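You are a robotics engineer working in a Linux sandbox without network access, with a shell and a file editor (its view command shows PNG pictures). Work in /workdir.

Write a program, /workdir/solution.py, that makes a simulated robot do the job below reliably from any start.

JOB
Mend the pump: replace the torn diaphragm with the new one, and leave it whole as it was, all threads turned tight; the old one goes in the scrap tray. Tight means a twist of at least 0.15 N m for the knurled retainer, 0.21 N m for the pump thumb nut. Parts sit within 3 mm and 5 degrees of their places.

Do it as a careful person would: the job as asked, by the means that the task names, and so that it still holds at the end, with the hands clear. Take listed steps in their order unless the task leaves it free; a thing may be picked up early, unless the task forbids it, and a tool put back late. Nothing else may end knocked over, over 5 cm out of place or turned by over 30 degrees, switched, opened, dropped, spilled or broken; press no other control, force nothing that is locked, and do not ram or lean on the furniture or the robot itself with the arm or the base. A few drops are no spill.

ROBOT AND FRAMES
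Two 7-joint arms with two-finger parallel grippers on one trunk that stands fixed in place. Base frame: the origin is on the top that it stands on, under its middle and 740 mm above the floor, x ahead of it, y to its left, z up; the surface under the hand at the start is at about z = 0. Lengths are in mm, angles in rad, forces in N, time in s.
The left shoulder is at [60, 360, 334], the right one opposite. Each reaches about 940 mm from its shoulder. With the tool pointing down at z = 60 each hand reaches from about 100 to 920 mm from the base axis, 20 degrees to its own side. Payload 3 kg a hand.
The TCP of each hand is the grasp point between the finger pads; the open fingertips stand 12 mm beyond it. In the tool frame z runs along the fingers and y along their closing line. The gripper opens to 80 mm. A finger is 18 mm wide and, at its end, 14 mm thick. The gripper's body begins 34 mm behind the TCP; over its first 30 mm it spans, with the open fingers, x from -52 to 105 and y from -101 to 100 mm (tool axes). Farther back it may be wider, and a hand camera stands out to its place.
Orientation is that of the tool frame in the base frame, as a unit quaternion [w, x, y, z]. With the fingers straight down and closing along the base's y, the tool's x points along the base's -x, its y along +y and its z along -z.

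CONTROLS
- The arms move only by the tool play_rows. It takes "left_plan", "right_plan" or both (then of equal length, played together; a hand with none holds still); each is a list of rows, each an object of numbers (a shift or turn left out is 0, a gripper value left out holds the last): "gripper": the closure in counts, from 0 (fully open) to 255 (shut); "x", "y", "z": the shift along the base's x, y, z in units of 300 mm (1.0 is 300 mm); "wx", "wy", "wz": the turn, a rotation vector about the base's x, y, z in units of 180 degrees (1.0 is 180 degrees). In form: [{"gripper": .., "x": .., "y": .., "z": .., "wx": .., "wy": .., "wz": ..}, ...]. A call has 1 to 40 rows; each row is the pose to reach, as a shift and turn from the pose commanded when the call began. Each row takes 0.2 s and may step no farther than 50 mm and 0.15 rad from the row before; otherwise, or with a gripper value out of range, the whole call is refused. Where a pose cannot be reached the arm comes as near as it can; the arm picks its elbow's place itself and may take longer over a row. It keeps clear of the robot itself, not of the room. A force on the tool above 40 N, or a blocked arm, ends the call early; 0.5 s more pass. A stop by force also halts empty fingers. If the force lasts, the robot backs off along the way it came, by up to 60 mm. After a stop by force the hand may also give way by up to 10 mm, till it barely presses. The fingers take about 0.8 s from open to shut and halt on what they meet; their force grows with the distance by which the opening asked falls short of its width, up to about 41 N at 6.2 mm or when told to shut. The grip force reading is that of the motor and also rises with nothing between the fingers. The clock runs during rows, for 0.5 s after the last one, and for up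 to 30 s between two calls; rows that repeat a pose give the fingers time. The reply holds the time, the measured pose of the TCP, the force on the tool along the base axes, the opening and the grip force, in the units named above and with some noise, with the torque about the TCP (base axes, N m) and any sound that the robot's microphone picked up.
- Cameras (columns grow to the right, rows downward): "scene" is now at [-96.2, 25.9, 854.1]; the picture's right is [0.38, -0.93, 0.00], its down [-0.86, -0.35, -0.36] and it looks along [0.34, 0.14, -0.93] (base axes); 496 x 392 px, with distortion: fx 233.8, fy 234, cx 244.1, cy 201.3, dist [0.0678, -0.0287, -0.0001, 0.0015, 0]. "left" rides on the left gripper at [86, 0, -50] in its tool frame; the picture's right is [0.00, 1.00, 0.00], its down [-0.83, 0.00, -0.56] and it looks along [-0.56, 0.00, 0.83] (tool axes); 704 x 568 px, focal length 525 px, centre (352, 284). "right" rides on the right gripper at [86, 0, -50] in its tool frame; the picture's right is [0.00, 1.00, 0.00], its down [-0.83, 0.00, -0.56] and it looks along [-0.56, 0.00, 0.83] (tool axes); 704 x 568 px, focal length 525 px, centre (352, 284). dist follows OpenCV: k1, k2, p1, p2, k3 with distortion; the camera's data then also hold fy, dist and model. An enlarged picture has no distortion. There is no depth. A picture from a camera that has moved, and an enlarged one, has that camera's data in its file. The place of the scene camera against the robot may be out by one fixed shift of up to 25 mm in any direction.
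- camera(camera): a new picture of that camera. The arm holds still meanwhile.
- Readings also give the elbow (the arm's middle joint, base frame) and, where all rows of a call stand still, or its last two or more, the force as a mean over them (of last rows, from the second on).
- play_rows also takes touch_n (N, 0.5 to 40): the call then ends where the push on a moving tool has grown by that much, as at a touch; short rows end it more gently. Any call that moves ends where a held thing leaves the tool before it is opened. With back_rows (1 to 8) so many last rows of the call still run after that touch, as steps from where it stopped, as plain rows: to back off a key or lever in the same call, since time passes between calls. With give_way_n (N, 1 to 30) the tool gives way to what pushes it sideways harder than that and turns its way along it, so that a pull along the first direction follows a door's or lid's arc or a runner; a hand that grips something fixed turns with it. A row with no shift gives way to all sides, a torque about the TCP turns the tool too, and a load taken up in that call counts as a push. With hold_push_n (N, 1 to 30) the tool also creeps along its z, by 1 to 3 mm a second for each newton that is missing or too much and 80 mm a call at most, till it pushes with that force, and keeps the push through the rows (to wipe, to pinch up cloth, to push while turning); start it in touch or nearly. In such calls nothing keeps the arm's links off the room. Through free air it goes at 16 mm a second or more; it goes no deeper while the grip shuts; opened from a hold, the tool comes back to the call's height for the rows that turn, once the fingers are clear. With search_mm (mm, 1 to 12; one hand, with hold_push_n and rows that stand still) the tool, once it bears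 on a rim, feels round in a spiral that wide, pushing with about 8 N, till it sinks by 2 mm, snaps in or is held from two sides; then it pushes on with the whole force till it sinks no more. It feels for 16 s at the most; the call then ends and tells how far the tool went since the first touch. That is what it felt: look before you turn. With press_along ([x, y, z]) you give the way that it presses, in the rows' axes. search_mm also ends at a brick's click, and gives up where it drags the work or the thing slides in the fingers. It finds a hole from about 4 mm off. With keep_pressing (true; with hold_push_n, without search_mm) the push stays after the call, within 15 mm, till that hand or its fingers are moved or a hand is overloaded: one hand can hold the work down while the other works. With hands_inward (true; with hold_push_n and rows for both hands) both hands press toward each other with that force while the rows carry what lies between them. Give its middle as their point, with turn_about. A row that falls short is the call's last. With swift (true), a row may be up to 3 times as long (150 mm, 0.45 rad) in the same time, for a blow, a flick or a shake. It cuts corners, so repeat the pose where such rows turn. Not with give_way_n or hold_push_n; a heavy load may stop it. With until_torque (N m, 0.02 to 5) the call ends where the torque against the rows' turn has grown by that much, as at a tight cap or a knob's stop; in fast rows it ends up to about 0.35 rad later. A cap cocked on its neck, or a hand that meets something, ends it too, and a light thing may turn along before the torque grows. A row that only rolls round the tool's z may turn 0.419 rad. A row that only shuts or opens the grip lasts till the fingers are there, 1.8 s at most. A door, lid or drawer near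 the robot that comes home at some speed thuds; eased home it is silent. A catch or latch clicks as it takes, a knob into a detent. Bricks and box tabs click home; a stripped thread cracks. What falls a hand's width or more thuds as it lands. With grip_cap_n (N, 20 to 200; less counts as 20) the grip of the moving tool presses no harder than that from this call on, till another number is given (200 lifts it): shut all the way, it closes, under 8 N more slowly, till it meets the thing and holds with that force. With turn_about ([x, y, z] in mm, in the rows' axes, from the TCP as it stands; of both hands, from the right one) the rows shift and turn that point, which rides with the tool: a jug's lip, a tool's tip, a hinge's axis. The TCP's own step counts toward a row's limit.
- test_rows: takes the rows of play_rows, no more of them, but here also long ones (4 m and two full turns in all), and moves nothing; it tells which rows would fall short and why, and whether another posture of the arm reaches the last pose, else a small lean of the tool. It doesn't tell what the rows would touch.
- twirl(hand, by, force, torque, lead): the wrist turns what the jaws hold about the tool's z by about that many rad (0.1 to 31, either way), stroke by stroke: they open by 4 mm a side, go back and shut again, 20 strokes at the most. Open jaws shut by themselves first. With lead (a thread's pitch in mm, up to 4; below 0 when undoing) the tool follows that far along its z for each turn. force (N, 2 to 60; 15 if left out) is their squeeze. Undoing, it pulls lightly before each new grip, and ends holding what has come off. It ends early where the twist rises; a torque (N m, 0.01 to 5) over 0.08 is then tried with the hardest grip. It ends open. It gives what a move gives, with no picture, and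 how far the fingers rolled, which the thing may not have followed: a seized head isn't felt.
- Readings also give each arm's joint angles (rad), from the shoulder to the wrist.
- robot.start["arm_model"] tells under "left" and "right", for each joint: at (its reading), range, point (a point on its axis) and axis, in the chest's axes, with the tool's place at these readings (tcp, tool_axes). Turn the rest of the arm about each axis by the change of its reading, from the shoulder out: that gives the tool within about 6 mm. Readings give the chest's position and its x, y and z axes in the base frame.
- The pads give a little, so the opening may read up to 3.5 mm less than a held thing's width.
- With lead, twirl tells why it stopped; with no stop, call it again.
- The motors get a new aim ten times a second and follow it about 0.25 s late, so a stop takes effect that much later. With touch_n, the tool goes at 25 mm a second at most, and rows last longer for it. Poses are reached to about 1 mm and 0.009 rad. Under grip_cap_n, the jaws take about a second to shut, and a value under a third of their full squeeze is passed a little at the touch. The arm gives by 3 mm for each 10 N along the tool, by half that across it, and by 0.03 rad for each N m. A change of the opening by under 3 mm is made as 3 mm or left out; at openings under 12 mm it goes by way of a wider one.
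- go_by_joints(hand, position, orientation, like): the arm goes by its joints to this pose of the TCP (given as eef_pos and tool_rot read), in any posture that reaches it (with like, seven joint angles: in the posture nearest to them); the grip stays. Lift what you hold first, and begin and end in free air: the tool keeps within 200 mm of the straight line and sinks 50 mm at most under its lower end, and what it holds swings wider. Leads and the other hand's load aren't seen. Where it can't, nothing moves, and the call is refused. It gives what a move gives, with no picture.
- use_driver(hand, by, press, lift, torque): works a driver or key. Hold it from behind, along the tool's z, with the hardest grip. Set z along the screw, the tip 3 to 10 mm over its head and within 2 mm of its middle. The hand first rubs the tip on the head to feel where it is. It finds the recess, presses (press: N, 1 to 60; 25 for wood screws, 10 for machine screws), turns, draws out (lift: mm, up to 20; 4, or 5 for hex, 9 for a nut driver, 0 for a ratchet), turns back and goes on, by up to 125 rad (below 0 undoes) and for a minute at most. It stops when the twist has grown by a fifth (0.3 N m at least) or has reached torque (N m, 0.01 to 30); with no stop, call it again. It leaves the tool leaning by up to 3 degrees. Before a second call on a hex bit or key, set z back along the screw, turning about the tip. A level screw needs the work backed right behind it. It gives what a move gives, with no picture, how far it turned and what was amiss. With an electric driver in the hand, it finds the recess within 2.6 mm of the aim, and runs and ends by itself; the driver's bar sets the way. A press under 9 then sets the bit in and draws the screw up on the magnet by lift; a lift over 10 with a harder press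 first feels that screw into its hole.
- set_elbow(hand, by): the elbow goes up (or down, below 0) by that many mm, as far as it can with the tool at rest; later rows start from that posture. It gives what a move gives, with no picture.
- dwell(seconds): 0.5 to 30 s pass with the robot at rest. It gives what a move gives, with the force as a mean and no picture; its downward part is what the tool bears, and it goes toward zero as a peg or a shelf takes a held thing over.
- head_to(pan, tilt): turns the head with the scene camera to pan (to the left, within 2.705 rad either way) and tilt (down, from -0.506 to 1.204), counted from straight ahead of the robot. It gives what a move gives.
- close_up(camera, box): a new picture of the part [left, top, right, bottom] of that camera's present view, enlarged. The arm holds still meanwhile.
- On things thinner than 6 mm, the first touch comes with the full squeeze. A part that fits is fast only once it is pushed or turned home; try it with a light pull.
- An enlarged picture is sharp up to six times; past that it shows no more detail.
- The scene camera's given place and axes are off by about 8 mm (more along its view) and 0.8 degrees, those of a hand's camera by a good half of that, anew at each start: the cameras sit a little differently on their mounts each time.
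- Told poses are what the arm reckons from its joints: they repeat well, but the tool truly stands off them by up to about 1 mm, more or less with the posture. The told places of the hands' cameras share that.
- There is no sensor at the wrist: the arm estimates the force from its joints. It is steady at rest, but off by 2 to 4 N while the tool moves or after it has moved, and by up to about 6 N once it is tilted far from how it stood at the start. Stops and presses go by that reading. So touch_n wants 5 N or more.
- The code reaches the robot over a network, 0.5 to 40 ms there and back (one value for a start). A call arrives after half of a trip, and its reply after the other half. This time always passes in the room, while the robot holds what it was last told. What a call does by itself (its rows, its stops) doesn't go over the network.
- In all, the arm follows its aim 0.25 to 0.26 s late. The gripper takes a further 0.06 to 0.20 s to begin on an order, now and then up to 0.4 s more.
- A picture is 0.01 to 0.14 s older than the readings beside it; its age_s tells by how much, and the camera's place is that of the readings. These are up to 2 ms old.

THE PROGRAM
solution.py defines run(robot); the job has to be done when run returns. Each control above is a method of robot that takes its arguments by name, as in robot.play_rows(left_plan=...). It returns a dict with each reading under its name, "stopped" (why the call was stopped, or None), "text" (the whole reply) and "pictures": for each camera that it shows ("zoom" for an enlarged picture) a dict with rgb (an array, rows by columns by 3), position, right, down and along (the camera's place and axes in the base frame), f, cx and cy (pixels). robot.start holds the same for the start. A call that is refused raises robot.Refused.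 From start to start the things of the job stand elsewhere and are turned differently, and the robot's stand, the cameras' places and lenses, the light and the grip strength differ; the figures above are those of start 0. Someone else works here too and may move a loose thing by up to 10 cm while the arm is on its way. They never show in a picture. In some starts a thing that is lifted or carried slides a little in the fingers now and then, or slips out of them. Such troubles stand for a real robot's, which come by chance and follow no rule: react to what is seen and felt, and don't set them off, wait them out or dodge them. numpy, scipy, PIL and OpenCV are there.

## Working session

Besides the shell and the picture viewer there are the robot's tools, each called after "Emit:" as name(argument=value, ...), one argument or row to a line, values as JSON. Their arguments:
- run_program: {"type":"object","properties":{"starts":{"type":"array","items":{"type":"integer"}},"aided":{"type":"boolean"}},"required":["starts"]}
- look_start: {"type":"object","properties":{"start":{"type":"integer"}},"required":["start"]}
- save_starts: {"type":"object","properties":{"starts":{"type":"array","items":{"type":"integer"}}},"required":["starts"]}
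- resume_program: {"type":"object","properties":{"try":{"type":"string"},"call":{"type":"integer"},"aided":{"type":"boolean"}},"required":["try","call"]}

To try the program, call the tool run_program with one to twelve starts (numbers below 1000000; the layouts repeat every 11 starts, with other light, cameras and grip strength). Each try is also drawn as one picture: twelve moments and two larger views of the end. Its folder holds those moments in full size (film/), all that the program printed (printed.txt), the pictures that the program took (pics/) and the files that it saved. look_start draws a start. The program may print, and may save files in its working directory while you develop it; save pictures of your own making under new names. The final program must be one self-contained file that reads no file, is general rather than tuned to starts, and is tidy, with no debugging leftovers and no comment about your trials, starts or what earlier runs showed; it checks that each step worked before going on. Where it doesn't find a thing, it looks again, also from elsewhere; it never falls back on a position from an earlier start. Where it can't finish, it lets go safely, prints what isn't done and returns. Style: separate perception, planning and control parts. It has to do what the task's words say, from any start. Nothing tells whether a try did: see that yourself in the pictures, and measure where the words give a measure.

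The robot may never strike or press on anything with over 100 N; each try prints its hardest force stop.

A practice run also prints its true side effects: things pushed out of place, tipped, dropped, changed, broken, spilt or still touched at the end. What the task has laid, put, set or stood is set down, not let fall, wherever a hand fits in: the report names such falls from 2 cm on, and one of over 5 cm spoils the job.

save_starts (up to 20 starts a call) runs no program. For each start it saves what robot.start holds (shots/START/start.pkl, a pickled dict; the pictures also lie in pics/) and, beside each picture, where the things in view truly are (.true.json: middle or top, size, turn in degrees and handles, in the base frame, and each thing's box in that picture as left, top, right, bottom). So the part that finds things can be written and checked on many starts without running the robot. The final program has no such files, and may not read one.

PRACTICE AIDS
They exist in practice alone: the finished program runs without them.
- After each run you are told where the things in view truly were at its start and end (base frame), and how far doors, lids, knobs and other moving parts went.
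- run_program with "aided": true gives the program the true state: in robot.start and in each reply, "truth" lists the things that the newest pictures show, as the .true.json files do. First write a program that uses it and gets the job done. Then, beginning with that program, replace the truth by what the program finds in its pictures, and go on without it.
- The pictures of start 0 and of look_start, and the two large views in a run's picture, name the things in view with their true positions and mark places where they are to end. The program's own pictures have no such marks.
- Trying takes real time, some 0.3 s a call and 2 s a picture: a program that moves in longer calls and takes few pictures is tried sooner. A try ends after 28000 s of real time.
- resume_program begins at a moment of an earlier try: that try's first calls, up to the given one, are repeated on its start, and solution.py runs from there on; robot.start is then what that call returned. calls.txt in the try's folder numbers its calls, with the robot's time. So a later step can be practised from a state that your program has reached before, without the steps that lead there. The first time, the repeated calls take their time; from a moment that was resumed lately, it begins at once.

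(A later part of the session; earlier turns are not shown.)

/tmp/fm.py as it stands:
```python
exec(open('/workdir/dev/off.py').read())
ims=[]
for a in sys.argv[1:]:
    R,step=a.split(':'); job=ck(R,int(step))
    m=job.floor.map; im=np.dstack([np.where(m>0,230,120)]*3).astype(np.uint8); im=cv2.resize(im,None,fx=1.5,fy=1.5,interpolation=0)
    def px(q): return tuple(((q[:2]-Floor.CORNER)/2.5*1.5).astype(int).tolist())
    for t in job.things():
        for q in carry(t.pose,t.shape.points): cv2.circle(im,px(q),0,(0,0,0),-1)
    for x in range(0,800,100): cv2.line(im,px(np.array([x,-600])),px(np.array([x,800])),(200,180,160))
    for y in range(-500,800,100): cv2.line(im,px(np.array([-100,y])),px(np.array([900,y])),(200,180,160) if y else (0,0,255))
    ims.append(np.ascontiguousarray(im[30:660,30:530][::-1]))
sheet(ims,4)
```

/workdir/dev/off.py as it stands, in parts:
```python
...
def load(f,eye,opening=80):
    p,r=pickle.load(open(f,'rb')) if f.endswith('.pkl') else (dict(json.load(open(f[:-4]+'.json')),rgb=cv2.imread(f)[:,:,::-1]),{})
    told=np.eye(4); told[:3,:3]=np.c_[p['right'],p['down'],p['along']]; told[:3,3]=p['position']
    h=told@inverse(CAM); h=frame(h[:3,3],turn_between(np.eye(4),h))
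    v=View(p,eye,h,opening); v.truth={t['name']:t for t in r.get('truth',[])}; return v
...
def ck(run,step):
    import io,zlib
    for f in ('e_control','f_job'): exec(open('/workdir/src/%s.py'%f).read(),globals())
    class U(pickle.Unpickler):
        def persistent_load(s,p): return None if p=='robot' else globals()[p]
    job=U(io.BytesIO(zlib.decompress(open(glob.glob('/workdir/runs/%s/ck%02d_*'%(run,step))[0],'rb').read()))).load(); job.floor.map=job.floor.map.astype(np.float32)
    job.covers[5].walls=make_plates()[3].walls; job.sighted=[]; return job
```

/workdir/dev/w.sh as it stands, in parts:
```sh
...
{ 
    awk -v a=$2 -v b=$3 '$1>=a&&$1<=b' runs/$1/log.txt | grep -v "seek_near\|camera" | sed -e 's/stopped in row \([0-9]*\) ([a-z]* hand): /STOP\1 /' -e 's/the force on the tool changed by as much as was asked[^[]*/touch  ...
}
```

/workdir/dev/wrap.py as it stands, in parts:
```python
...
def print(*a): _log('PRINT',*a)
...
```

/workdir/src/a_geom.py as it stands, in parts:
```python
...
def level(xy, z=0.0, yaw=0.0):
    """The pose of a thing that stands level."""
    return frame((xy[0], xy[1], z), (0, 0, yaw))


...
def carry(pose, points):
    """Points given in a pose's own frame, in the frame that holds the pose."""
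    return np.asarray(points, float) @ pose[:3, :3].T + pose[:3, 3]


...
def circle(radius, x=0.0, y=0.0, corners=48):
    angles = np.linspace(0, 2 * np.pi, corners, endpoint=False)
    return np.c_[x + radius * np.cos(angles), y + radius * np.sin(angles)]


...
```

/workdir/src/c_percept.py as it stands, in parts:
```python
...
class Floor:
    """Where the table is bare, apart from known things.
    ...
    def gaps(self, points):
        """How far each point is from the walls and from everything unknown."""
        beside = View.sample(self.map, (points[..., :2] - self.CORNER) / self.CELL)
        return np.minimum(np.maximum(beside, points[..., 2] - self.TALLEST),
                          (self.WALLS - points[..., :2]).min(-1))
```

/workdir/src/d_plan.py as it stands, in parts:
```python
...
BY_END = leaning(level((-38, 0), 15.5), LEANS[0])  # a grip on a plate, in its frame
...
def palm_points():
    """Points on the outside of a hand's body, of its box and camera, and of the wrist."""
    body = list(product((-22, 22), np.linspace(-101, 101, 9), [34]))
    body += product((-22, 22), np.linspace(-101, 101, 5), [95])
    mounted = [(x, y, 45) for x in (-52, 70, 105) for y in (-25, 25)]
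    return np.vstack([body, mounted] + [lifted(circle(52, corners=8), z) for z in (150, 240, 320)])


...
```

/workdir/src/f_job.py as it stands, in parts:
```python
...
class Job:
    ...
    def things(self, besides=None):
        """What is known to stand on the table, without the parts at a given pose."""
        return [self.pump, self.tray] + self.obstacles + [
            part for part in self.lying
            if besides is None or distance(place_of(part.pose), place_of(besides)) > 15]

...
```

```bash
cd /workdir; cat > /tmp/b1.py <<'E'
exec(open('/workdir/dev/off.py').read())
job=ck('035_start94',15); fl=job.floor
spot=level((450,-120),0,np.radians(135)); pose=spot@BY_END
pts=carry(pose,palm_points())
for p,g in zip(pts,fl.gaps(pts)):
    if g<70: print(p,round(g,1))
m=fl.map; im=np.dstack([np.where(m>0,230,120)]*3).astype(np.uint8); im=cv2.resize(im,None,fx=3,fy=3,interpolation=0)
def px(q): return tuple(((q[:2]-Floor.CORNER)/2.5*3).astype(int).tolist())
for t in job.things():
    for q in carry(t.pose,t.shape.points): cv2.circle(im,px(q),0,(0,0,0),-1)
for q in pts: cv2.circle(im,px(q),2,(0,0,255) if q[2]<100 else (255,0,0),-1)
for x in range(0,800,100): cv2.line(im,px(np.array([x,-600])),px(np.array([x,800])),(200,180,160))
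for y in range(-500,800,100): cv2.line(im,px(np.array([-100,y])),px(np.array([900,y])),(200,180,160) if y else (0,0,255))
a=px(np.array([100,-520])); b=px(np.array([760,150]))
cv2.imwrite('/tmp/a.png',np.ascontiguousarray(im[a[1]:b[1],a[0]:b[0]][::-1]))
E
python3 /tmp/b1.py; python3 - <<'E'
import json,glob
for f in sorted(glob.glob('/workdir/shots/6/pics/*scene*.true.json'))+sorted(glob.glob('/workdir/shots/6/pics/*right*.true.json')):
    for t in json.load(open(f)) if isinstance(json.load(open(f)),list) else json.load(open(f)).get('things',[]): print(t)
E
grep -n "class Floor" -A45 src/c_percept.py
```

```text
[ 451.64 -228.76   21.41] 68.3
[ 433.78 -246.62   21.41] 46.9
[556.08 -83.25  54.47] 65.9
[ 413.25 -226.08   54.47] 69.0
[ 501.9  -243.31   61.67] 54.1
[ 466.19 -279.02   61.67] 18.8
[ 445.65 -258.49   94.73] 37.7
[ 513.4  -235.4   142.12] 63.0
[ 519.79 -263.32  114.5 ] 36.3
[ 547.71 -269.71   86.87] 44.4
[ 561.21 -283.21  201.52] 44.7
[ 567.6  -311.14  173.9 ] 31.6
[ 595.53 -317.53  146.27] 55.7
[ 603.71 -325.71  254.32] 62.3
[ 610.1  -353.63  226.69] 68.1
[ 671.13 -341.13  187.63] 68.9
[ 690.02 -308.02  199.07] 50.0
[ 683.63 -280.1   226.69] 56.4
{'name': 'pump body', 'centre': [206.0, 155.0, 71.0], 'size': [220.0, 110.0, 142.0], 'yaw': -52.0, 'tilt': 0, 'foot_top_z': [0.0, 142.0], 'box': [201, 194, 279, 255]}
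{'name': 'new diaphragm', 'centre': [210.0, 470.0, 22.0], 'size': [52.0, 52.0, 4.0], 'yaw': -110.0, 'tilt': 0, 'foot_top_z': [20.0, 24.0], 'box': [186, 157, 201, 169]}
{'name': 'chamber plate', 'centre': [178.0, 190.0, 90.0], 'size': [112.0, 56.0, 16.0], 'yaw': -52.0, 'tilt': 0, 'foot_top_z': [82.0, 98.0], 'box': [206, 209, 246, 223]}
{'name': 'valve plate', 'centre': [178.0, 190.0, 102.0], 'size': [112.0, 48.0, 9.0], 'yaw': -52.0, 'tilt': 0, 'foot_top_z': [98.0, 107.0], 'box': [207, 209, 246, 218]}
{'name': 'head gasket', 'centre': [178.0, 190.0, 109.0], 'size': [112.0, 56.0, 4.0], 'yaw': -52.0, 'tilt': 0, 'foot_top_z': [107.0, 111.0], 'box': [206, 206, 246, 218]}
{'name': 'pump head', 'centre': [170.0, 184.0, 121.0], 'size': [112.0, 70.0, 20.0], 'yaw': -52.0, 'tilt': 0, 'foot_top_z': [111.0, 131.0], 'box': [205, 191, 246, 218]}
{'name': 'pump thumb nut', 'centre': [151.0, 224.0, 139.0], 'size': [29.0, 29.0, 17.0], 'yaw': -52.0, 'tilt': 0, 'foot_top_z': [131.0, 148.0], 'box': [206, 190, 216, 200]}
{'name': 'pump thumb nut', 'centre': [205.0, 155.0, 139.0], 'size': [29.0, 29.0, 17.0], 'yaw': -52.0, 'tilt': 0, 'foot_top_z': [131.0, 148.0], 'box': [235, 198, 246, 208]}
{'name': 'pump scrap', 'top': [140.0, -116.0, 4.0], 'size': [124.0, 124.0], 'yaw': -93.0}
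{'name': 'pump leaflet', 'centre': [485.0, 188.0, 133.0], 'size': [420.0, 193.0, 265.0], 'yaw': -86.0, 'tilt': 0, 'foot_top_z': [0.0, 265.0], 'box': [245, 83, 387, 240]}
{'name': 'blue hose plug', 'centre': [388.0, 692.0, 15.0], 'size': [13.0, 13.0, 42.0], 'yaw': -177.0, 'tilt': 90, 'foot_top_z': [8.0, 21.0], 'box': [204, 111, 211, 116]}
{'name': 'blue hose plug', 'centre': [426.0, 692.0, 15.0], 'size': [13.0, 13.0, 42.0], 'yaw': -179.0, 'tilt': 90, 'foot_top_z': [8.0, 21.0], 'box': [212, 107, 219, 114]}
{'name': 'red hose plug', 'centre': [354.0, 692.0, 15.0], 'size': [13.0, 13.0, 42.0], 'yaw': -180.0, 'tilt': 90, 'foot_top_z': [8.0, 21.0], 'box': [198, 113, 203, 120]}
{'name': 'green hose plug', 'centre': [460.0, 692.0, 15.0], 'size': [13.0, 13.0, 42.0], 'yaw': -179.0, 'tilt': 90, 'foot_top_z': [8.0, 21.0], 'box': [220, 105, 225, 111]}
{'name': 'red hose plug', 'centre': [316.0, 692.0, 15.0], 'size': [13.0, 13.0, 42.0], 'yaw': 0.0, 'tilt': 90, 'foot_top_z': [8.0, 21.0], 'box': [189, 116, 194, 123]}
{'name': 'green hose plug', 'centre': [498.0, 692.0, 15.0], 'size': [13.0, 13.0, 42.0], 'yaw': 0.0, 'tilt': 90, 'foot_top_z': [8.0, 21.0], 'box': [228, 102, 234, 107]}
{'name': 'pump body', 'centre': [206.0, 155.0, 71.0], 'size': [220.0, 110.0, 142.0], 'yaw': -52.0, 'tilt': 0, 'foot_top_z': [0.0, 142.0]}
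{'name': 'new diaphragm', 'centre': [210.0, 470.0, 22.0], 'size': [52.0, 52.0, 4.0], 'yaw': -110.0, 'tilt': 0, 'foot_top_z': [20.0, 24.0]}
{'name': 'chamber plate', 'centre': [178.0, 190.0, 90.0], 'size': [112.0, 56.0, 16.0], 'yaw': -52.0, 'tilt': 0, 'foot_top_z': [82.0, 98.0]}
{'name': 'valve plate', 'centre': [178.0, 190.0, 102.0], 'size': [112.0, 48.0, 9.0], 'yaw': -52.0, 'tilt': 0, 'foot_top_z': [98.0, 107.0]}
{'name': 'head gasket', 'centre': [178.0, 190.0, 109.0], 'size': [112.0, 56.0, 4.0], 'yaw': -52.0, 'tilt': 0, 'foot_top_z': [107.0, 111.0]}
{'name': 'pump head', 'centre': [170.0, 184.0, 121.0], 'size': [112.0, 70.0, 20.0], 'yaw': -52.0, 'tilt': 0, 'foot_top_z': [111.0, 131.0]}
{'name': 'pump thumb nut', 'centre': [151.0, 224.0, 139.0], 'size': [29.0, 29.0, 17.0], 'yaw': -52.0, 'tilt': 0, 'foot_top_z': [131.0, 148.0]}
{'name': 'pump thumb nut', 'centre': [205.0, 155.0, 139.0], 'size': [29.0, 29.0, 17.0], 'yaw': -52.0, 'tilt': 0, 'foot_top_z': [131.0, 148.0]}
{'name': 'pump scrap', 'top': [140.0, -116.0, 4.0], 'size': [124.0, 124.0], 'yaw': -93.0}
{'name': 'pump leaflet', 'centre': [485.0, 188.0, 133.0], 'size': [420.0, 193.0, 265.0], 'yaw': -86.0, 'tilt': 0, 'foot_top_z': [0.0, 265.0], 'box': [199, 0, 704, 330]}
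{'name': 'blue hose plug', 'centre': [388.0, 692.0, 15.0], 'size': [13.0, 13.0, 42.0], 'yaw': -177.0, 'tilt': 90, 'foot_top_z': [8.0, 21.0]}
{'name': 'blue hose plug', 'centre': [426.0, 692.0, 15.0], 'size': [13.0, 13.0, 42.0], 'yaw': -179.0, 'tilt': 90, 'foot_top_z': [8.0, 21.0]}
{'name': 'red hose plug', 'centre': [354.0, 692.0, 15.0], 'size': [13.0, 13.0, 42.0], 'yaw': -180.0, 'tilt': 90, 'foot_top_z': [8.0, 21.0]}
{'name': 'green hose plug', 'centre': [460.0, 692.0, 15.0], 'size': [13.0, 13.0, 42.0], 'yaw': -179.0, 'tilt': 90, 'foot_top_z': [8.0, 21.0]}
{'name': 'red hose plug', 'centre': [316.0, 692.0, 15.0], 'size': [13.0, 13.0, 42.0], 'yaw': 0.0, 'tilt': 90, 'foot_top_z': [8.0, 21.0]}
{'name': 'green hose plug', 'centre': [498.0, 692.0, 15.0], 'size': [13.0, 13.0, 42.0], 'yaw': 0.0, 'tilt': 90, 'foot_top_z': [8.0, 21.0]}
427:class Floor:
428-    """Where the table is bare, apart from known things.
429-
430-    Whatever else stands on it, or is hidden, counts as `TALLEST` high.
431-    """
432-    TALLEST, WALLS = 280.0, np.array([740.0, 875.0])
433-    CELL, CORNER = 2.5, np.array([-100.0, -600.0])
434-
435-    def __init__(self):
436-        self.map = np.full((560, 400), -250.0, np.float32)
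437-
438-    def note(self, views, known, place=(0, 0), radius=np.inf):
439-        """Add what some views show round a place; the known things are given as (shape, pose)."""
440-        cells = np.dstack(np.indices(self.map.shape)[::-1]) * self.CELL + self.CORNER
441-        ground = np.dstack([cells, np.zeros(self.map.shape)])
442-        bare, near = (self.map > 0).astype(np.uint8), np.linalg.norm(cells - place, axis=2) < radius
443-        for view in views:
444-            bare |= view.sample(self._bare(view, known), view.project(ground)) & near
445-        bare = cv2.morphologyEx(bare, cv2.MORPH_OPEN, np.ones((5, 5)))
446-        inside, outside = (cv2.distanceTransform(m, cv2.DIST_L2, 5) for m in (bare, 1 - bare))
447-        self.map = self.CELL * np.clip(inside - outside, -100, 100)
448-
449-    @staticmethod
450-    def _bare(view, known):
451-        bare = view.eye.has(TABLE, cv2.GaussianBlur(view.rgb, (0, 0), 1.5)).astype(np.uint8)
452-        for shape, pose in known:
453-            for solid in shape.solids:
454-                view.paint(bare, carry(pose, solid.corners()), 1, grown=12)
455-        return cv2.morphologyEx(bare, cv2.MORPH_CLOSE, np.ones((7, 7))) & view.open
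456-
457-    def gaps(self, points):
458-        """How far each point is from the walls and from everything unknown."""
459-        beside = View.sample(self.map, (points[..., :2] - self.CORNER) / self.CELL)
460-        return np.minimum(np.maximum(beside, points[..., 2] - self.TALLEST),
461-                          (self.WALLS - points[..., :2]).min(-1))
462-
463-
```

View /tmp/a.png

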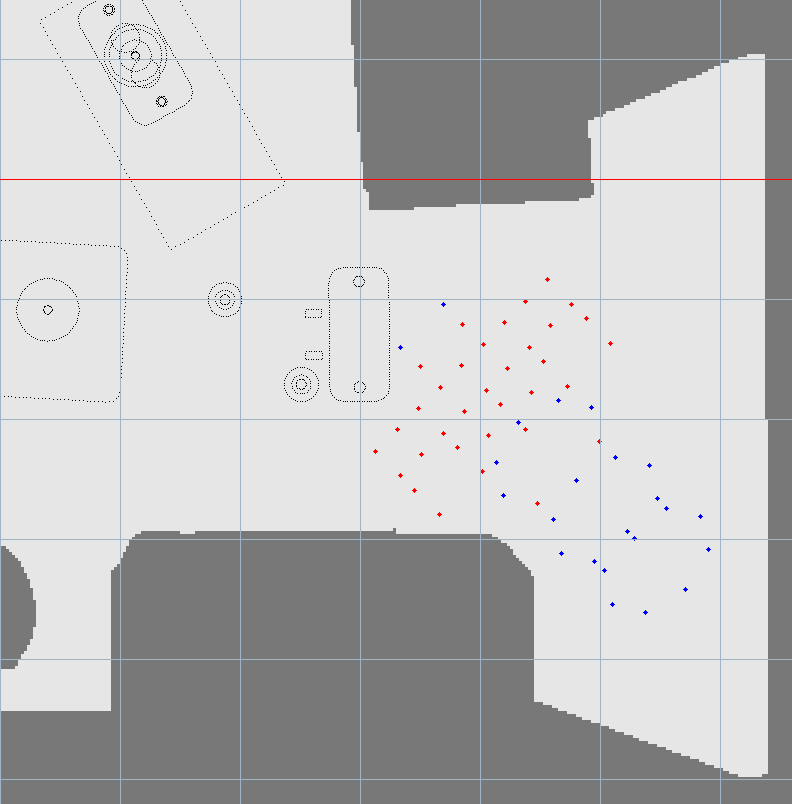

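```bash
cd /workdir; python3 - <<'E'
import json,glob
seen=set()
for f in sorted(glob.glob('/workdir/shots/*/pics/*.true.json')):
    d=json.load(open(f)); d=d if isinstance(d,list) else d.get('things',[])
    for t in d:
        if not any(k in t['name'] for k in('pump','plate','gasket','diaph','plug','retainer')):
            k=(f.split('/')[3],t['name'])
            if k not in seen and int(k[0])<11: seen.add(k); print(k[0],{a:b for a,b in t.items() if a!='box'})
E
ls runs/035_start94/pics | head -12; python3 - <<'E'
import cv2,glob,numpy as np
fs=sorted(glob.glob('/workdir/runs/035_start94/pics/*_right.png'))[1:4]
cv2.imwrite('/tmp/a.png',np.hstack([cv2.resize(cv2.imread(f)[::-1,::-1],None,fx=.8,fy=.8) for f in fs[:2]]))
E
```

```text
10 {'name': 'yellow hose', 'centre': [262.0, 783.0, 11.0], 'corners': [[247.0, 843.0, 10.0], [244.0, 711.0, 15.0], [282.0, 711.0, 15.0], [276.0, 841.0, 10.0]], 'top_z': 15.0}
10 {'name': 'red hose', 'centre': [335.0, 784.0, 11.0], 'corners': [[318.0, 844.0, 10.0], [316.0, 711.0, 15.0], [354.0, 711.0, 15.0], [350.0, 843.0, 10.0]], 'top_z': 15.0}
3 {'name': 'spares board', 'centre': [190.0, 534.0, 14.0], 'size': [160.0, 150.0, 27.0], 'yaw': -76.0, 'tilt': 0, 'foot_top_z': [0.0, 27.0]}
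4 {'name': 'sensor hose board', 'centre': [362.0, 766.0, 4.0], 'size': [215.0, 310.0, 8.0], 'yaw': -90.0, 'tilt': 0, 'foot_top_z': [0.0, 8.0]}
4 {'name': 'blue hose', 'centre': [407.0, 784.0, 11.0], 'corners': [[394.0, 848.0, 10.0], [388.0, 711.0, 15.0], [426.0, 711.0, 15.0], [419.0, 847.0, 10.0]], 'top_z': 15.0}
000_left.json
000_left.png
000_right.json
000_right.png
000_scene.json
000_scene.png
005_right.json
005_right.png
009_right.json
009_right.png
012_right.json
012_right.png
```

View /tmp/a.png

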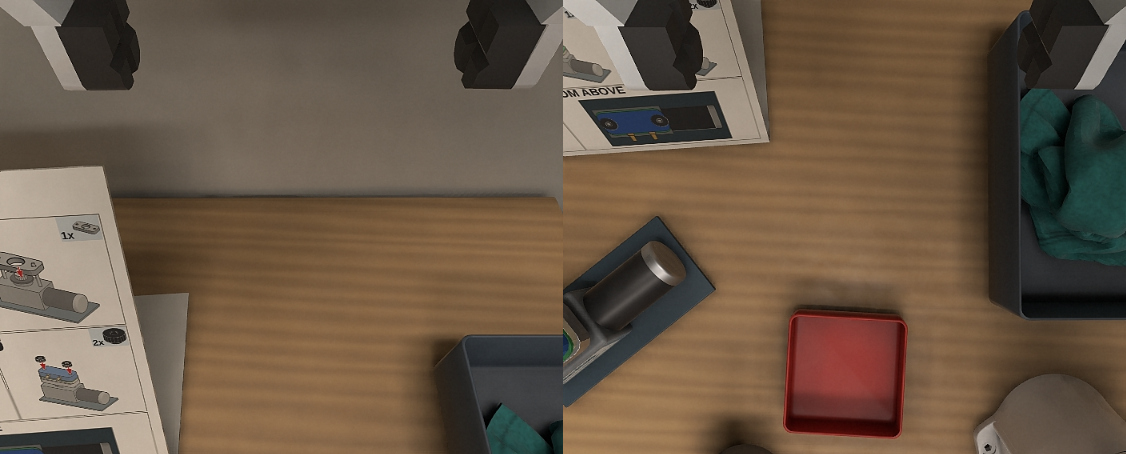

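```bash
cd /workdir; cp -r src src_035; sed -n 1,30p src/a_geom.py; grep -n "\.gaps(" src/c_percept.py; grep -n "def heights_over" -A14 src/*.py; grep -n "def seek_fallen" -A48 src/c_percept.py; cat dev/ed.py
```

```text
"""Replace the diaphragm of the pump and put the pump together again.

Lengths are in mm, angles in rad.  A pose is a 4 x 4 matrix, in the base frame unless said
otherwise.  The file runs from geometry and the parts' shapes through perception, planning and
control to the job itself.
"""
from contextlib import suppress
from copy import copy
from dataclasses import dataclass
from functools import partial
from itertools import chain, islice, product, repeat

import cv2
import numpy as np
from scipy.spatial.transform import Rotation


class Trouble(Exception):
    """A step did not work."""


class Unreachable(Trouble):
    """A hand has no way to a pose."""


class Lost(Exception):
    """A step is past mending."""


# --------------------------------------------------------------------------------------------
329:    return column[np.min([column[:, 2] - 5] + [thing.gaps(column) for thing in things], 0) < within, 2]
336:    gap = min([edges[:, 2].min()] + [thing.gaps(edges).min() for thing in things])
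337:    buried = max([(thing.gaps(core) < -1).mean() for thing in things], default=0.0)
348:        return np.all([thing.gaps(middles) > 0.3 * shape.top for thing in things if isinstance(thing, Part)], 0)
351:    views = [view.behind([thing for thing in things if thing.gaps(centre) < 160]) for view in views]
src/c_percept.py:326:def heights_over(things, place, within):
src/c_percept.py-327-    """The heights over a place that come within some distance of the table or of a thing."""
src/c_percept.py-328-    column = np.array([(place[0], place[1], z) for z in range(4, 175, 6)], float)
src/c_percept.py-329-    return column[np.min([column[:, 2] - 5] + [thing.gaps(column) for thing in things], 0) < within, 2]
src/c_percept.py-330-
src/c_percept.py-331-
src/c_percept.py-332-def plausibility(sighting, part, things):
src/c_percept.py-333-    """How well a sighting is borne out by its edges and colour, and by what it rests on."""
src/c_percept.py-334-    views = [match.view for match in sighting.matches]
src/c_percept.py-335-    edges, core = (carry(sighting.pose, points) for points in (part.shape.points, part.shape.core))
src/c_percept.py-336-    gap = min([edges[:, 2].min()] + [thing.gaps(edges).min() for thing in things])
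src/c_percept.py-337-    buried = max([(thing.gaps(core) < -1).mean() for thing in things], default=0.0)
src/c_percept.py-338-    clear = [view.clear(core) for view in views]
src/c_percept.py-339-    tint = np.average([view.coloured(part.colour, core[seen]) for view, seen in zip(views, clear)],
src/c_percept.py-340-                      weights=np.sum(clear, 1) + 1e-9)
345:def seek_fallen(views, part, place, things):
346-    """A part if it lies near a place in any attitude, borne by the table or by known things."""
347-    def vacant(middles):
348-        return np.all([thing.gaps(middles) > 0.3 * shape.top for thing in things if isinstance(thing, Part)], 0)
349-
350-    shape, centre = part.shape, np.array([place[0], place[1], 4.0])
351-    views = [view.behind([thing for thing in things if thing.gaps(centre) < 160]) for view in views]
352-    rises = heights_over(things, place, 42) - centre[2]
353-    poses = [frame(centre) @ attitude @ frame((0, 0, -shape.top / 2)) for attitude in attitudes(part)]
354-    spread = (3, 3, 3, 0.15, 0.15, 0.08 if part.period else 0)
355-    sightings = [fit(views, shape, start.pose, spread, 3.0) for radius, count in ((45, 24), (8, 8))
356-                 for start in scan(views, part, poses, centre, radius, rises, allowed=vacant)[:count]]
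357-    return best_of(Sighting(squared(part, each.pose), plausibility(each, part, things), each.matches)
358-                   for each in sightings)
359-
360-
361-def on_pump(view, pump, part, seated):
362-    """Whether a part is on its pins and, if that is asked, down on its seat."""
363-    seat = pump.seat_of(part)
364-    rises = (0, 3, 6, 9) if part.thread and not seated else (0,)
365-    sighting = best_of(seek_near(view, part, raised(seat, rise)) for rise in rises)
366-    return bool(sighting) and distance(place_of(sighting.pose), place_of(seat)) < (1.8 if seated else 5)
367-
368-
369-def in_hand(view, plate, hold):
370-    """The pose of a held plate in the hand's frame, or None if it is not about as expected."""
371-    spread = (1.5, 0.7, 3, 0.01, 0.05, 0.01)
372-    sighting = best_of(credible(view, plate, fit([view], plate.shape, view.hand @ raised(hold, -slide),
373-                                                 spread, 2.0)) for slide in (0, 3, 6, 9))
374-    return inverse(view.hand) @ sighting.pose if sighting else None
375-
376-
377-def is_upside_down(view, plate, pose):
378-    """Whether a plate lacks the mark of its upper face."""
379-    if plate.badge is None:
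380-        return False
381-    red = np.log(view.sample(view.rgb, view.project(carry(pose, plate.badge)))[..., 0] + 8)
382-    return np.median(np.abs(red[:, 3:] - red[:, :-3]).max(1)) < 0.45
383-
384-
385-def is_gone(view, part):
386-    """Whether the bare table shows where a part should be."""
387-    core = carry(part.pose, part.shape.core)
388-    return view.clear(core).all() and view.coloured(TABLE, core) > 0.7 and not seek_near(view, part, part.pose)
389-
390-
391-def calibrate(sightings, thing, height):
392-    """Find how a camera sits from several views of a thing that stands level at a known height.
393-
def edit(p,*pairs):
    p='/workdir/'+p; s=open(p).read()
    for a,b in pairs:
        assert s.count(a)>=1,(p,a)
        s=s.replace(a,b)
    open(p,'w').write(s)
def between(p,a,b,new):
    p='/workdir/'+p; s=open(p).read(); i=s.index(a); j=s.index(b,i) if b else len(s); open(p,'w').write(s[:i]+new+s[j:])
```

```bash
cd /workdir; grep -n "PRINT\|STEP\|DROP\|FALLEN" runs/035_start91/log.txt | cut -c1-200 | tail -32 | head -16; n=$(grep -n "STEP 8" runs/035_start89/log.txt | cut -d: -f1); sed -n "$n,$((n+95))p" runs/035_start89/log.txt | grep -v "seek_near\|camera\|set_" | cut -c1-200 | sed -e 's/stopped in row \([0-9]*\) ([a-z]* hand): /STOP\1 /' -e 's/the force on the tool changed by as much as was asked[^[]*/touch /' | grep -v " play r [12][0-9] \| play r [4-9] "
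```

```text
334:  454.5  FALLEN valve plate 3 [213. -42.] [213.0 -40.8 4.8] y-28.1 t6.1 mid [212.6 -41.1   9.3] sup 0.85 tint 0.95 [([213.0, -43.0, 10.0], -28.0, 7)]
343:  482.4 PRINT Trouble: the valve plate had to be shoved into the open.
372:  513.0  FALLEN valve plate 3 [203. -39.] [204.8 -37.9 4.3] y-27.5 t5.8 mid [204.4 -38.2   8.8] sup 0.81 tint 0.96 [([205.0, -40.0, 9.0], -28.0, 6)]
380:  537.2 PRINT Trouble: the fingers met something on their way down.
410:  569.8  FALLEN valve plate 3 [205. -38.] [204.8 -37.9 4.5] y-27.3 t6.6 mid [204.3 -38.2   9. ] sup 0.84 tint 0.97 [([205.0, -40.0, 9.0], -28.0, 6)]
419:  597.9 PRINT Trouble: the valve plate had to be shoved into the open.
446:  624.9  FALLEN valve plate 3 [193. -34.] [194.5 -33.8 4.9] y-28.1 t6.4 mid [194.1 -34.1   9.4] sup 0.90 tint 0.97 [([194.0, -35.0, 9.0], -28.0, 6)]
455:  652.8 PRINT Trouble: the valve plate had to be shoved into the open.
482:  679.8  FALLEN valve plate 3 [123.  10.] [123.4 9.2 0.0] y-32.4 t0.0 mid [123.4   9.2   4.5] sup 0.95 tint 0.96 [([124.0, 8.0, 5.0], -32.0, 0)]
501:  714.8 STEP 6 take off the chamber plate cpu 90
524:  738.0 STEP 7 take off the retainer cpu 91
580:  871.5 STEP 8 scrap the torn diaphragm cpu 93
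609:  899.3 STEP 9 fetch the new diaphragm cpu 94
659:  947.8 DROP new diaphragm [390. 291. 325.]
661:  950.8 PRINT Trouble: the new diaphragm slipped out of the fingers.
679:  969.6  FALLEN new diaphragm 3 [386. 303.] [386.3 303.1 0.0] y180.0 t0.0 mid [386.3 303.1   2. ] sup 0.88 tint 1.00 [([386.0, 303.0, 2.0], 70.0, 0)]
  508.0 STEP 8 scrap the torn diaphragm cpu 30
  508.0 take_off torn diaphragm
  514.4    #231 play r 1  [222.8 105.3 164.5] y-18.6 t0.1 F [-1.4, 0.2, 0.1] Tz 0.08 w 64.8   
  514.4  expect pump [220.7 105.1 0.0] y-53.1 t0.0 TRUTH [220.3 104.5 0.0] y-52 t0 
  521.1    #235 play r 1  [220.7 104.8 84.7] y-17.6 t0.0 F [-0.7, 1.6, -0.9] Tz 0.11 w 50.1   
  521.1  took [-0.0 0.0 -6.7] y0.0 t0.0
  523.2 scrap torn diaphragm
  527.2  expect scrap tray [181.7 -116.6 0.0] y-12.8 t0.0 TRUTH [182.0 -117.0 0] y-102 tNone 
  527.2 DROP torn diaphragm [192. -95. 142.]
  528.7 PRINT Trouble: the torn diaphragm slipped out of the fingers.
  528.7 recover torn diaphragm
  529.8    #241 play r 2  [190.3 -100.4 105.4] y-116.5 t6.6 F [-0.1, 1.2, -1.1] Tz -0.01 w 63.9   
  531.7 review_pump torn diaphragm
  537.2 WATCH torn diaphragm [([192.0, -92.0, 6.0], -153.0, 0, [4.0, 8.0])]
  544.5  find scrap tray [181.8 -117.6 0.0] y-12.7 t0.0 TRUTH [182.0 -117.0 0] y-102 tNone [-2.1  0.6  2.6]
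  544.5 locate torn diaphragm
  546.0  HINT [191.3 -91.8 0.0] y-116.6 t0.0 0.69
  559.7    #263 play r 2  [135.6 -81.5 212.7] y169.5 t5.5 F [0.1, 2.1, -0.6] Tz 0.05 w 63.9   
  560.7  FALLEN torn diaphragm 3 [191. -92.] [191.8 -91.5 0.0] y-116.6 t0.0 mid [191.8 -91.5   2. ] sup 0.75 tint 1.00 [([192.0, -92.0, 6.0], -153.0, 0)]
  577.8  FALLEN torn diaphragm 3 [192. -92.] [192.0 -91.0 3.1] y-116.6 t0.0 mid [192.  -91.    5.1] sup 0.77 tint 1.00 [([192.0, -92.0, 6.0], -153.0, 0)]
  577.8 pick_up torn diaphragm
  587.4    #281 play r 1  [191.7 -90.6 96.8] y-116.7 t0.0 F [-1.2, 0.3, -1.3] Tz 0.04 w 63.9   
  588.3    #282 play r 2  [191.7 -90.6 96.8] y-116.7 t0.0 F [-1.2, 0.4, -1.3] Tz 0.04 w 63.9   
  596.8    #283 play r 40 t [192.3 -90.6 17.1] y-116.7 t0.0 F [-0.9, 1.0, -1.9] Tz 0.26 w 63.9   
  597.9    #284 play r 1  [192.3 -90.7 17.1] y-116.7 t0.0 F [-0.7, 0.9, -1.9] Tz 0.25 w 50.1   
  597.9  took [0.4 0.0 -14.0] y0.0 t0.0
  601.5 scrap torn diaphragm
  602.4    #287 play r 2  [195.8 -89.9 182.5] y-116.5 t6.7 F [-1.1, 2.3, -2.2] Tz 0.08 w 50.1   
  602.4 WATCH torn diaphragm [([195.0, -92.0, 172.0], -153.0, 7, [166.0, 178.0])]
  602.4  expect scrap tray [182.2 -116.9 0.0] y-12.8 t0.0 TRUTH [182.0 -117.0 0] y-102 tNone 
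  608.1    #291 play r 2  [187.6 -106.2 23.5] y-117.0 t7.1 F [-1.2, 1.6, 1.6] Tz 0.05 w 58.2   
  610.9 WATCH torn diaphragm [([186.0, -109.0, 6.0], -152.0, 0, [4.0, 8.0])]
  610.9  expect scrap tray [182.1 -116.8 0.0] y-12.8 t0.0 TRUTH [182.0 -117.0 0] y-102 tNone 
  610.9  expect torn diaphragm [186.3 -108.2 4.0] y0.0 t0.0 TRUTH [186.0 -109.0 4.0] y-152 t0 
  610.9 STEP 9 fetch the new diaphragm cpu 40
  612.2    #294 play r 2  [195.8 -89.8 182.5] y-116.7 t6.8 F [0.0, 1.8, -0.7] Tz 0.0 w 80.1   
  613.1    #296 play r 2  [195.8 -89.8 185.0] y-116.7 t6.7 F [-0.2, 2.3, -1.6] Tz -0.06 w 80.1   
  624.7    #302 play l 21  [330.5 610.0 334.8] y60.7 t0.3 F [0.1, -1.1, 0.2] Tz -0.07 w 80.1   [-0.016, -0.705, -0.653, 2.587, -0.438, 1.192, -2.452]
  626.0    #303 play l 4  [330.6 609.9 330.0] y45.3 t0.5 F [0.0, -1.1, 0.8] Tz 0.01 w 80.1   
```

```bash
cd /workdir; for s in 88 89 90 91 92 93 94 95 96 97 98 99; do echo "$s: $(grep "DROP torn\|WATCH torn\|expect torn" runs/035_start$s/log.txt | cut -c1-95 | sed -e 's/torn diaphragm//' -e 's/  */ /g' | tr '\n' ';' | cut -c1-620)"; done | grep DROP; ls runs/035_start89; cat runs/035_start89/printed.txt | head -20; sed -n '/^def squared/,/^def heights/p' src/c_percept.py
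```

```text
89:  527.2 DROP [192. -95. 142.]; 537.2 WATCH [([192.0, -92.0, 6.0], -153.0, 0, [4.0, 8.0])]; 602.4 WATCH [([195.0, -92.0, 172.0], -153.0, 7, [166.0, 178.0])]; 610.9 WATCH [([186.0, -109.0, 6.0], -152.0, 0, [4.0, 8.0])]; 610.9 expect [186.3 -108.2 4.0] y0.0 t0.0 TRUTH [186.0 -109.0 4.0] y-152 t0 ;
90:  546.4 DROP [231. -28. 185.]; 555.3 WATCH [([227.0, -35.0, 22.0], -73.0, 55, [-8.0, 52.0])]; 626.4 WATCH [([185.0, -95.0, 168.0], -94.0, 29, [149.0, 188.0])]; 634.7 WATCH [([139.0, -117.0, 6.0], -97.0, 0, [4.0, 8.0])]; 634.7 expect [137.4 -117.3 4.0] y0.0 t0.0 TRUTH [139.0 -117.0 4.0] y-97 t0 ;
94:  649.4 DROP [207. 56. 185.]; 657.8 WATCH [([124.0, 35.0, 2.0], 23.0, 180, [0.0, 4.0])]; 712.3 WATCH [([176.0, -90.0, 171.0], -14.0, 166, [160.0, 181.0])]; 720.3 WATCH [([141.0, -107.0, 6.0], -14.0, 180, [4.0, 8.0])]; 720.3 expect [139.9 -108.2 4.0] y0.0 t0.0 TRUTH [141.0 -107.0 4.0] y-14 t180 ;
96:  493.5 DROP [180. -39. 185.]; 503.8 WATCH [([130.0, -22.0, 2.0], -132.0, 0, [0.0, 4.0])]; 549.2 DROP [147. -52. 185.]; 557.6 WATCH [([141.0, -49.0, 2.0], -176.0, 0, [0.0, 4.0])]; 603.9 WATCH [([164.0, -89.0, 167.0], 146.0, 20, [155.0, 179.0])]; 611.8 WATCH [([127.0, -135.0, 6.0], 146.0, 0, [4.0, 8.0])]; 611.8 expect [127.1 -136.4 4.0] y0.0 t0.0 TRUTH [127.0 -135.0 4.0] y146 t0 ;
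97:  585.1 DROP [155. -98. 70.]; 595.9 WATCH [([146.0, -84.0, 6.0], -172.0, 0, [4.0, 8.0])]; 697.7 WATCH [([135.0, -83.0, 6.0], -172.0, 0, [4.0, 8.0])]; 760.7 WATCH [([174.0, -82.0, 174.0], -57.0, 20, [162.0, 185.0])]; 768.2 WATCH [([137.0, -98.0, 6.0], -56.0, 0, [4.0, 8.0])]; 768.2 expect [137.1 -99.3 4.0] y0.0 t0.0 TRUTH [137.0 -98.0 4.0] y-56 t0 ;
calls.txt
ck01_39.bin
ck02_74.bin
ck03_107.bin
ck04_125.bin
ck05_143.bin
ck06_161.bin
ck07_179.bin
ck08_227.bin
ck09_293.bin
ck10_346.bin
ck11_364.bin
ck12_422.bin
ck13_443.bin
ck14_463.bin
ck15_483.bin
ck16_546.bin
ck17_590.bin
ck18_646.bin
ck19_663.bin
ck20_686.bin
film
film.png
log.txt
pics
printed.txt
solution.py
def squared(part, pose):
    """A fitted pose without a needless tilt or gap to the table; a round part has its y axis level."""
    tilt, middle = tilt_of(pose), part.middle_at(pose)
    if np.sin(tilt) < (0.05 if part.period else 0.1):
        yaw, tilt = yaw_of(pose if part.period else part.pose), np.pi * round(tilt / np.pi)
        middle[2] = part.shape.top / 2 if middle[2] < part.shape.top / 2 + 3 else middle[2]
    elif part.period:
        return pose
    else:
        yaw = bearing(pose[:2, 2])
    return leaning(frame(middle, (0, 0, yaw)), tilt) @ frame((0, 0, -part.shape.top / 2))


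def heights_over(things, place, within):
```

```bash
cd /workdir; sed -n 661,720p runs/035_start91/log.txt | grep -v "seek_near\|camera\|set_" | cut -c1-235 | head -30; grep -n PRINT runs/035_start91/log.txt | tail -16 | cut -c1-150;  grep -n "expect pump \|measure pump" runs/035_start91/log.txt | tail -1; python3 /tmp/fm.py 035_start91:9
```

```text
  950.8 PRINT Trouble: the new diaphragm slipped out of the fingers.
  950.8 recover new diaphragm
  952.0    #493 play l 2  [399.9 249.5 339.6] y180.0 t0.3 F [0.5, -0.8, 0.6] Tz -0.1 w 64.4   
  952.0 locate new diaphragm
  955.1    #496 play l 8  [443.1 249.9 355.5] y180.0 t33.6 F [-0.5, -2.4, -1.8] Tz -0.16 w 64.4   
  955.1 WATCH new diaphragm [([386.0, 303.0, 2.0], 70.0, 0, [0.0, 4.0])]
  955.1  HINT [386.1 303.1 0.0] y180.0 t0.0 0.92
  957.0    #499 play l 5  [429.0 296.2 371.7] y170.0 t34.3 F [-0.5, -1.0, -1.6] Tz -0.22 w 64.4   
  961.2    #502 play l 18  [330.5 184.4 349.0] y-115.5 t5.8 F [-0.4, -0.4, 1.0] Tz -0.15 w 64.4   [-0.112, -0.873, 0.534, 2.674, 0.518, 1.323, 1.227]
  967.5    #506 play l 21  [373.7 434.4 348.9] y95.6 t5.5 F [-0.1, -0.5, 0.7] Tz -0.12 w 64.4   [0.572, -0.934, -0.621, 2.665, -0.593, 1.375, -1.161]
  968.4    #507 play l 2  [373.6 434.2 348.9] y95.8 t5.6 F [-0.1, -0.7, 0.8] Tz -0.12 w 64.4   
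  969.6  FALLEN new diaphragm 3 [386. 303.] [386.3 303.1 0.0] y180.0 t0.0 mid [386.3 303.1   2. ] sup 0.88 tint 1.00 [([386.0, 303.0, 2.0], 70.0, 0)]
  969.6 pick_up new diaphragm
  969.6    #510 test left hand would fall short: row 7, 8, 9, 10, 11, 12, 13, 14, 15, 16, 17, 18 (row 7: the arm would meet the robot's body; short by 47.0 mm and 0.0 rad; another posture of 
  969.6    #511 test left hand would fall short: row 8, 9, 10, 11, 12, 13, 14, 15, 16, 17, 18, 19 (row 8: the arm would meet the robot's body; short by 47.0 mm and 0.0 rad; another posture of
  969.6    #512 test left hand would fall short: row 5, 6, 7, 8, 9, 10, 11, 12, 13, 14, 15, 16 (row 5: the arm would meet the robot's body; short by 25.0 mm and 0.175 rad; another posture of 
  969.6    #513 test left hand would fall short: row 6, 7, 8, 9, 10, 11, 12, 13, 14, 15, 16, 17 (row 6: the arm would meet the robot's body; short by 25.0 mm and 0.175 rad; another posture of
  969.6    #514 test left hand would fall short: row 8, 9, 10, 11, 13 (row 8: the arm would meet the robot's body; short by 38.0 mm and 0.052 rad; another posture of the arm reaches the last 
  969.6    #515 test left hand would fall short: row 8, 9, 10, 11, 12, 13, 14 (row 8: joint 2, 4 at its end (1 is at the shoulder); short by 60.0 mm and 0.07 rad; another posture of the arm r
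  969.6    #516 test left hand would fall short: row 8, 9, 10, 11, 12, 13, 14 (row 8: joint 2, 4 at its end (1 is at the shoulder); short by 60.0 mm and 0.314 rad; another posture of the arm 
  969.6    #517 test left hand would fall short: row 10, 11, 12, 13, 15 (row 10: the arm would meet the robot's body; short by 38.0 mm and 0.052 rad; another posture of the arm reaches the la
  969.6 PRINT Trouble: the left arm does not reach [386. 303.  15.].
  969.6 recover new diaphragm
  969.6 locate new diaphragm
  978.0    #519 play l 18  [429.5 303.8 355.5] y180.0 t34.0 F [-2.1, -1.1, -1.5] Tz -0.36 w 64.4   [0.12, -0.159, -0.005, 2.154, 0.061, 1.735, 0.106]
  978.0  find new diaphragm [386.7 303.1 8.0] y180.0 t0.0 TRUTH [386.0 303.0 0.0] y70 t0 [ 1.7  0.1 -2.7]
  978.0 pick_up new diaphragm
  978.0    #521 test left hand would fall short: row 4, 5, 6, 7, 8, 9, 10, 11, 12, 13, 14, 15, 16 (row 4: joint 2, 4 at its end (1 is at the shoulder); short by 67.0 mm and 0.0 rad; another p
  978.0    #522 test left hand would fall short: row 5, 6, 7, 8, 9, 10, 11, 12, 13, 14, 15, 16, 17 (row 5: joint 2, 4 at its end (1 is at the shoulder); short by 67.0 mm and 0.0 rad; another 
  978.0    #523 test left hand would fall short: row 3, 4, 5, 6, 7, 8, 9, 10, 11, 12, 13, 14 (row 3: joint 4 at its end (1 is at the shoulder); short by 58.0 mm and 0.349 rad; another posture
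689:  969.6 PRINT Trouble: the left arm does not reach [386. 303.  15.].
729:  978.0 PRINT Trouble: the left arm does not reach [387. 303.  15.].
747:  983.6 PRINT Trouble: the left arm does not reach [387. 303.  15.].
765:  986.9 PRINT Trouble: the left arm does not reach [387. 303.  15.].
783:  990.3 PRINT Trouble: the left arm does not reach [387. 303.  15.].
823:  993.5 PRINT Trouble: the left arm does not reach [387. 303.  15.].
863:  999.0 PRINT Trouble: the left arm does not reach [387. 303.  15.].
881: 1004.1 PRINT Trouble: the left arm does not reach [387. 303.  15.].
899: 1007.1 PRINT Trouble: the left arm does not reach [387. 303.  15.].
917: 1010.2 PRINT Trouble: the left arm does not reach [387. 303.  15.].
935: 1013.2 PRINT Trouble: the left arm does not reach [387. 303.  15.].
953: 1016.2 PRINT Trouble: the left arm does not reach [387. 303.  15.].
971: 1019.3 PRINT Trouble: the left arm does not reach [387. 303.  15.].
989: 1022.3 PRINT Trouble: the left arm does not reach [387. 303.  15.].
1007: 1025.3 PRINT Trouble: the left arm does not reach [387. 303.  15.].
1008: 1025.3 PRINT Giving up at 9 fetch the new diaphragm that went wrong too often
587:  877.0  expect pump [215.4 108.6 0.0] y-58.9 t0.0 TRUTH [215.5 107.0 0.0] y-60 t0 
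```

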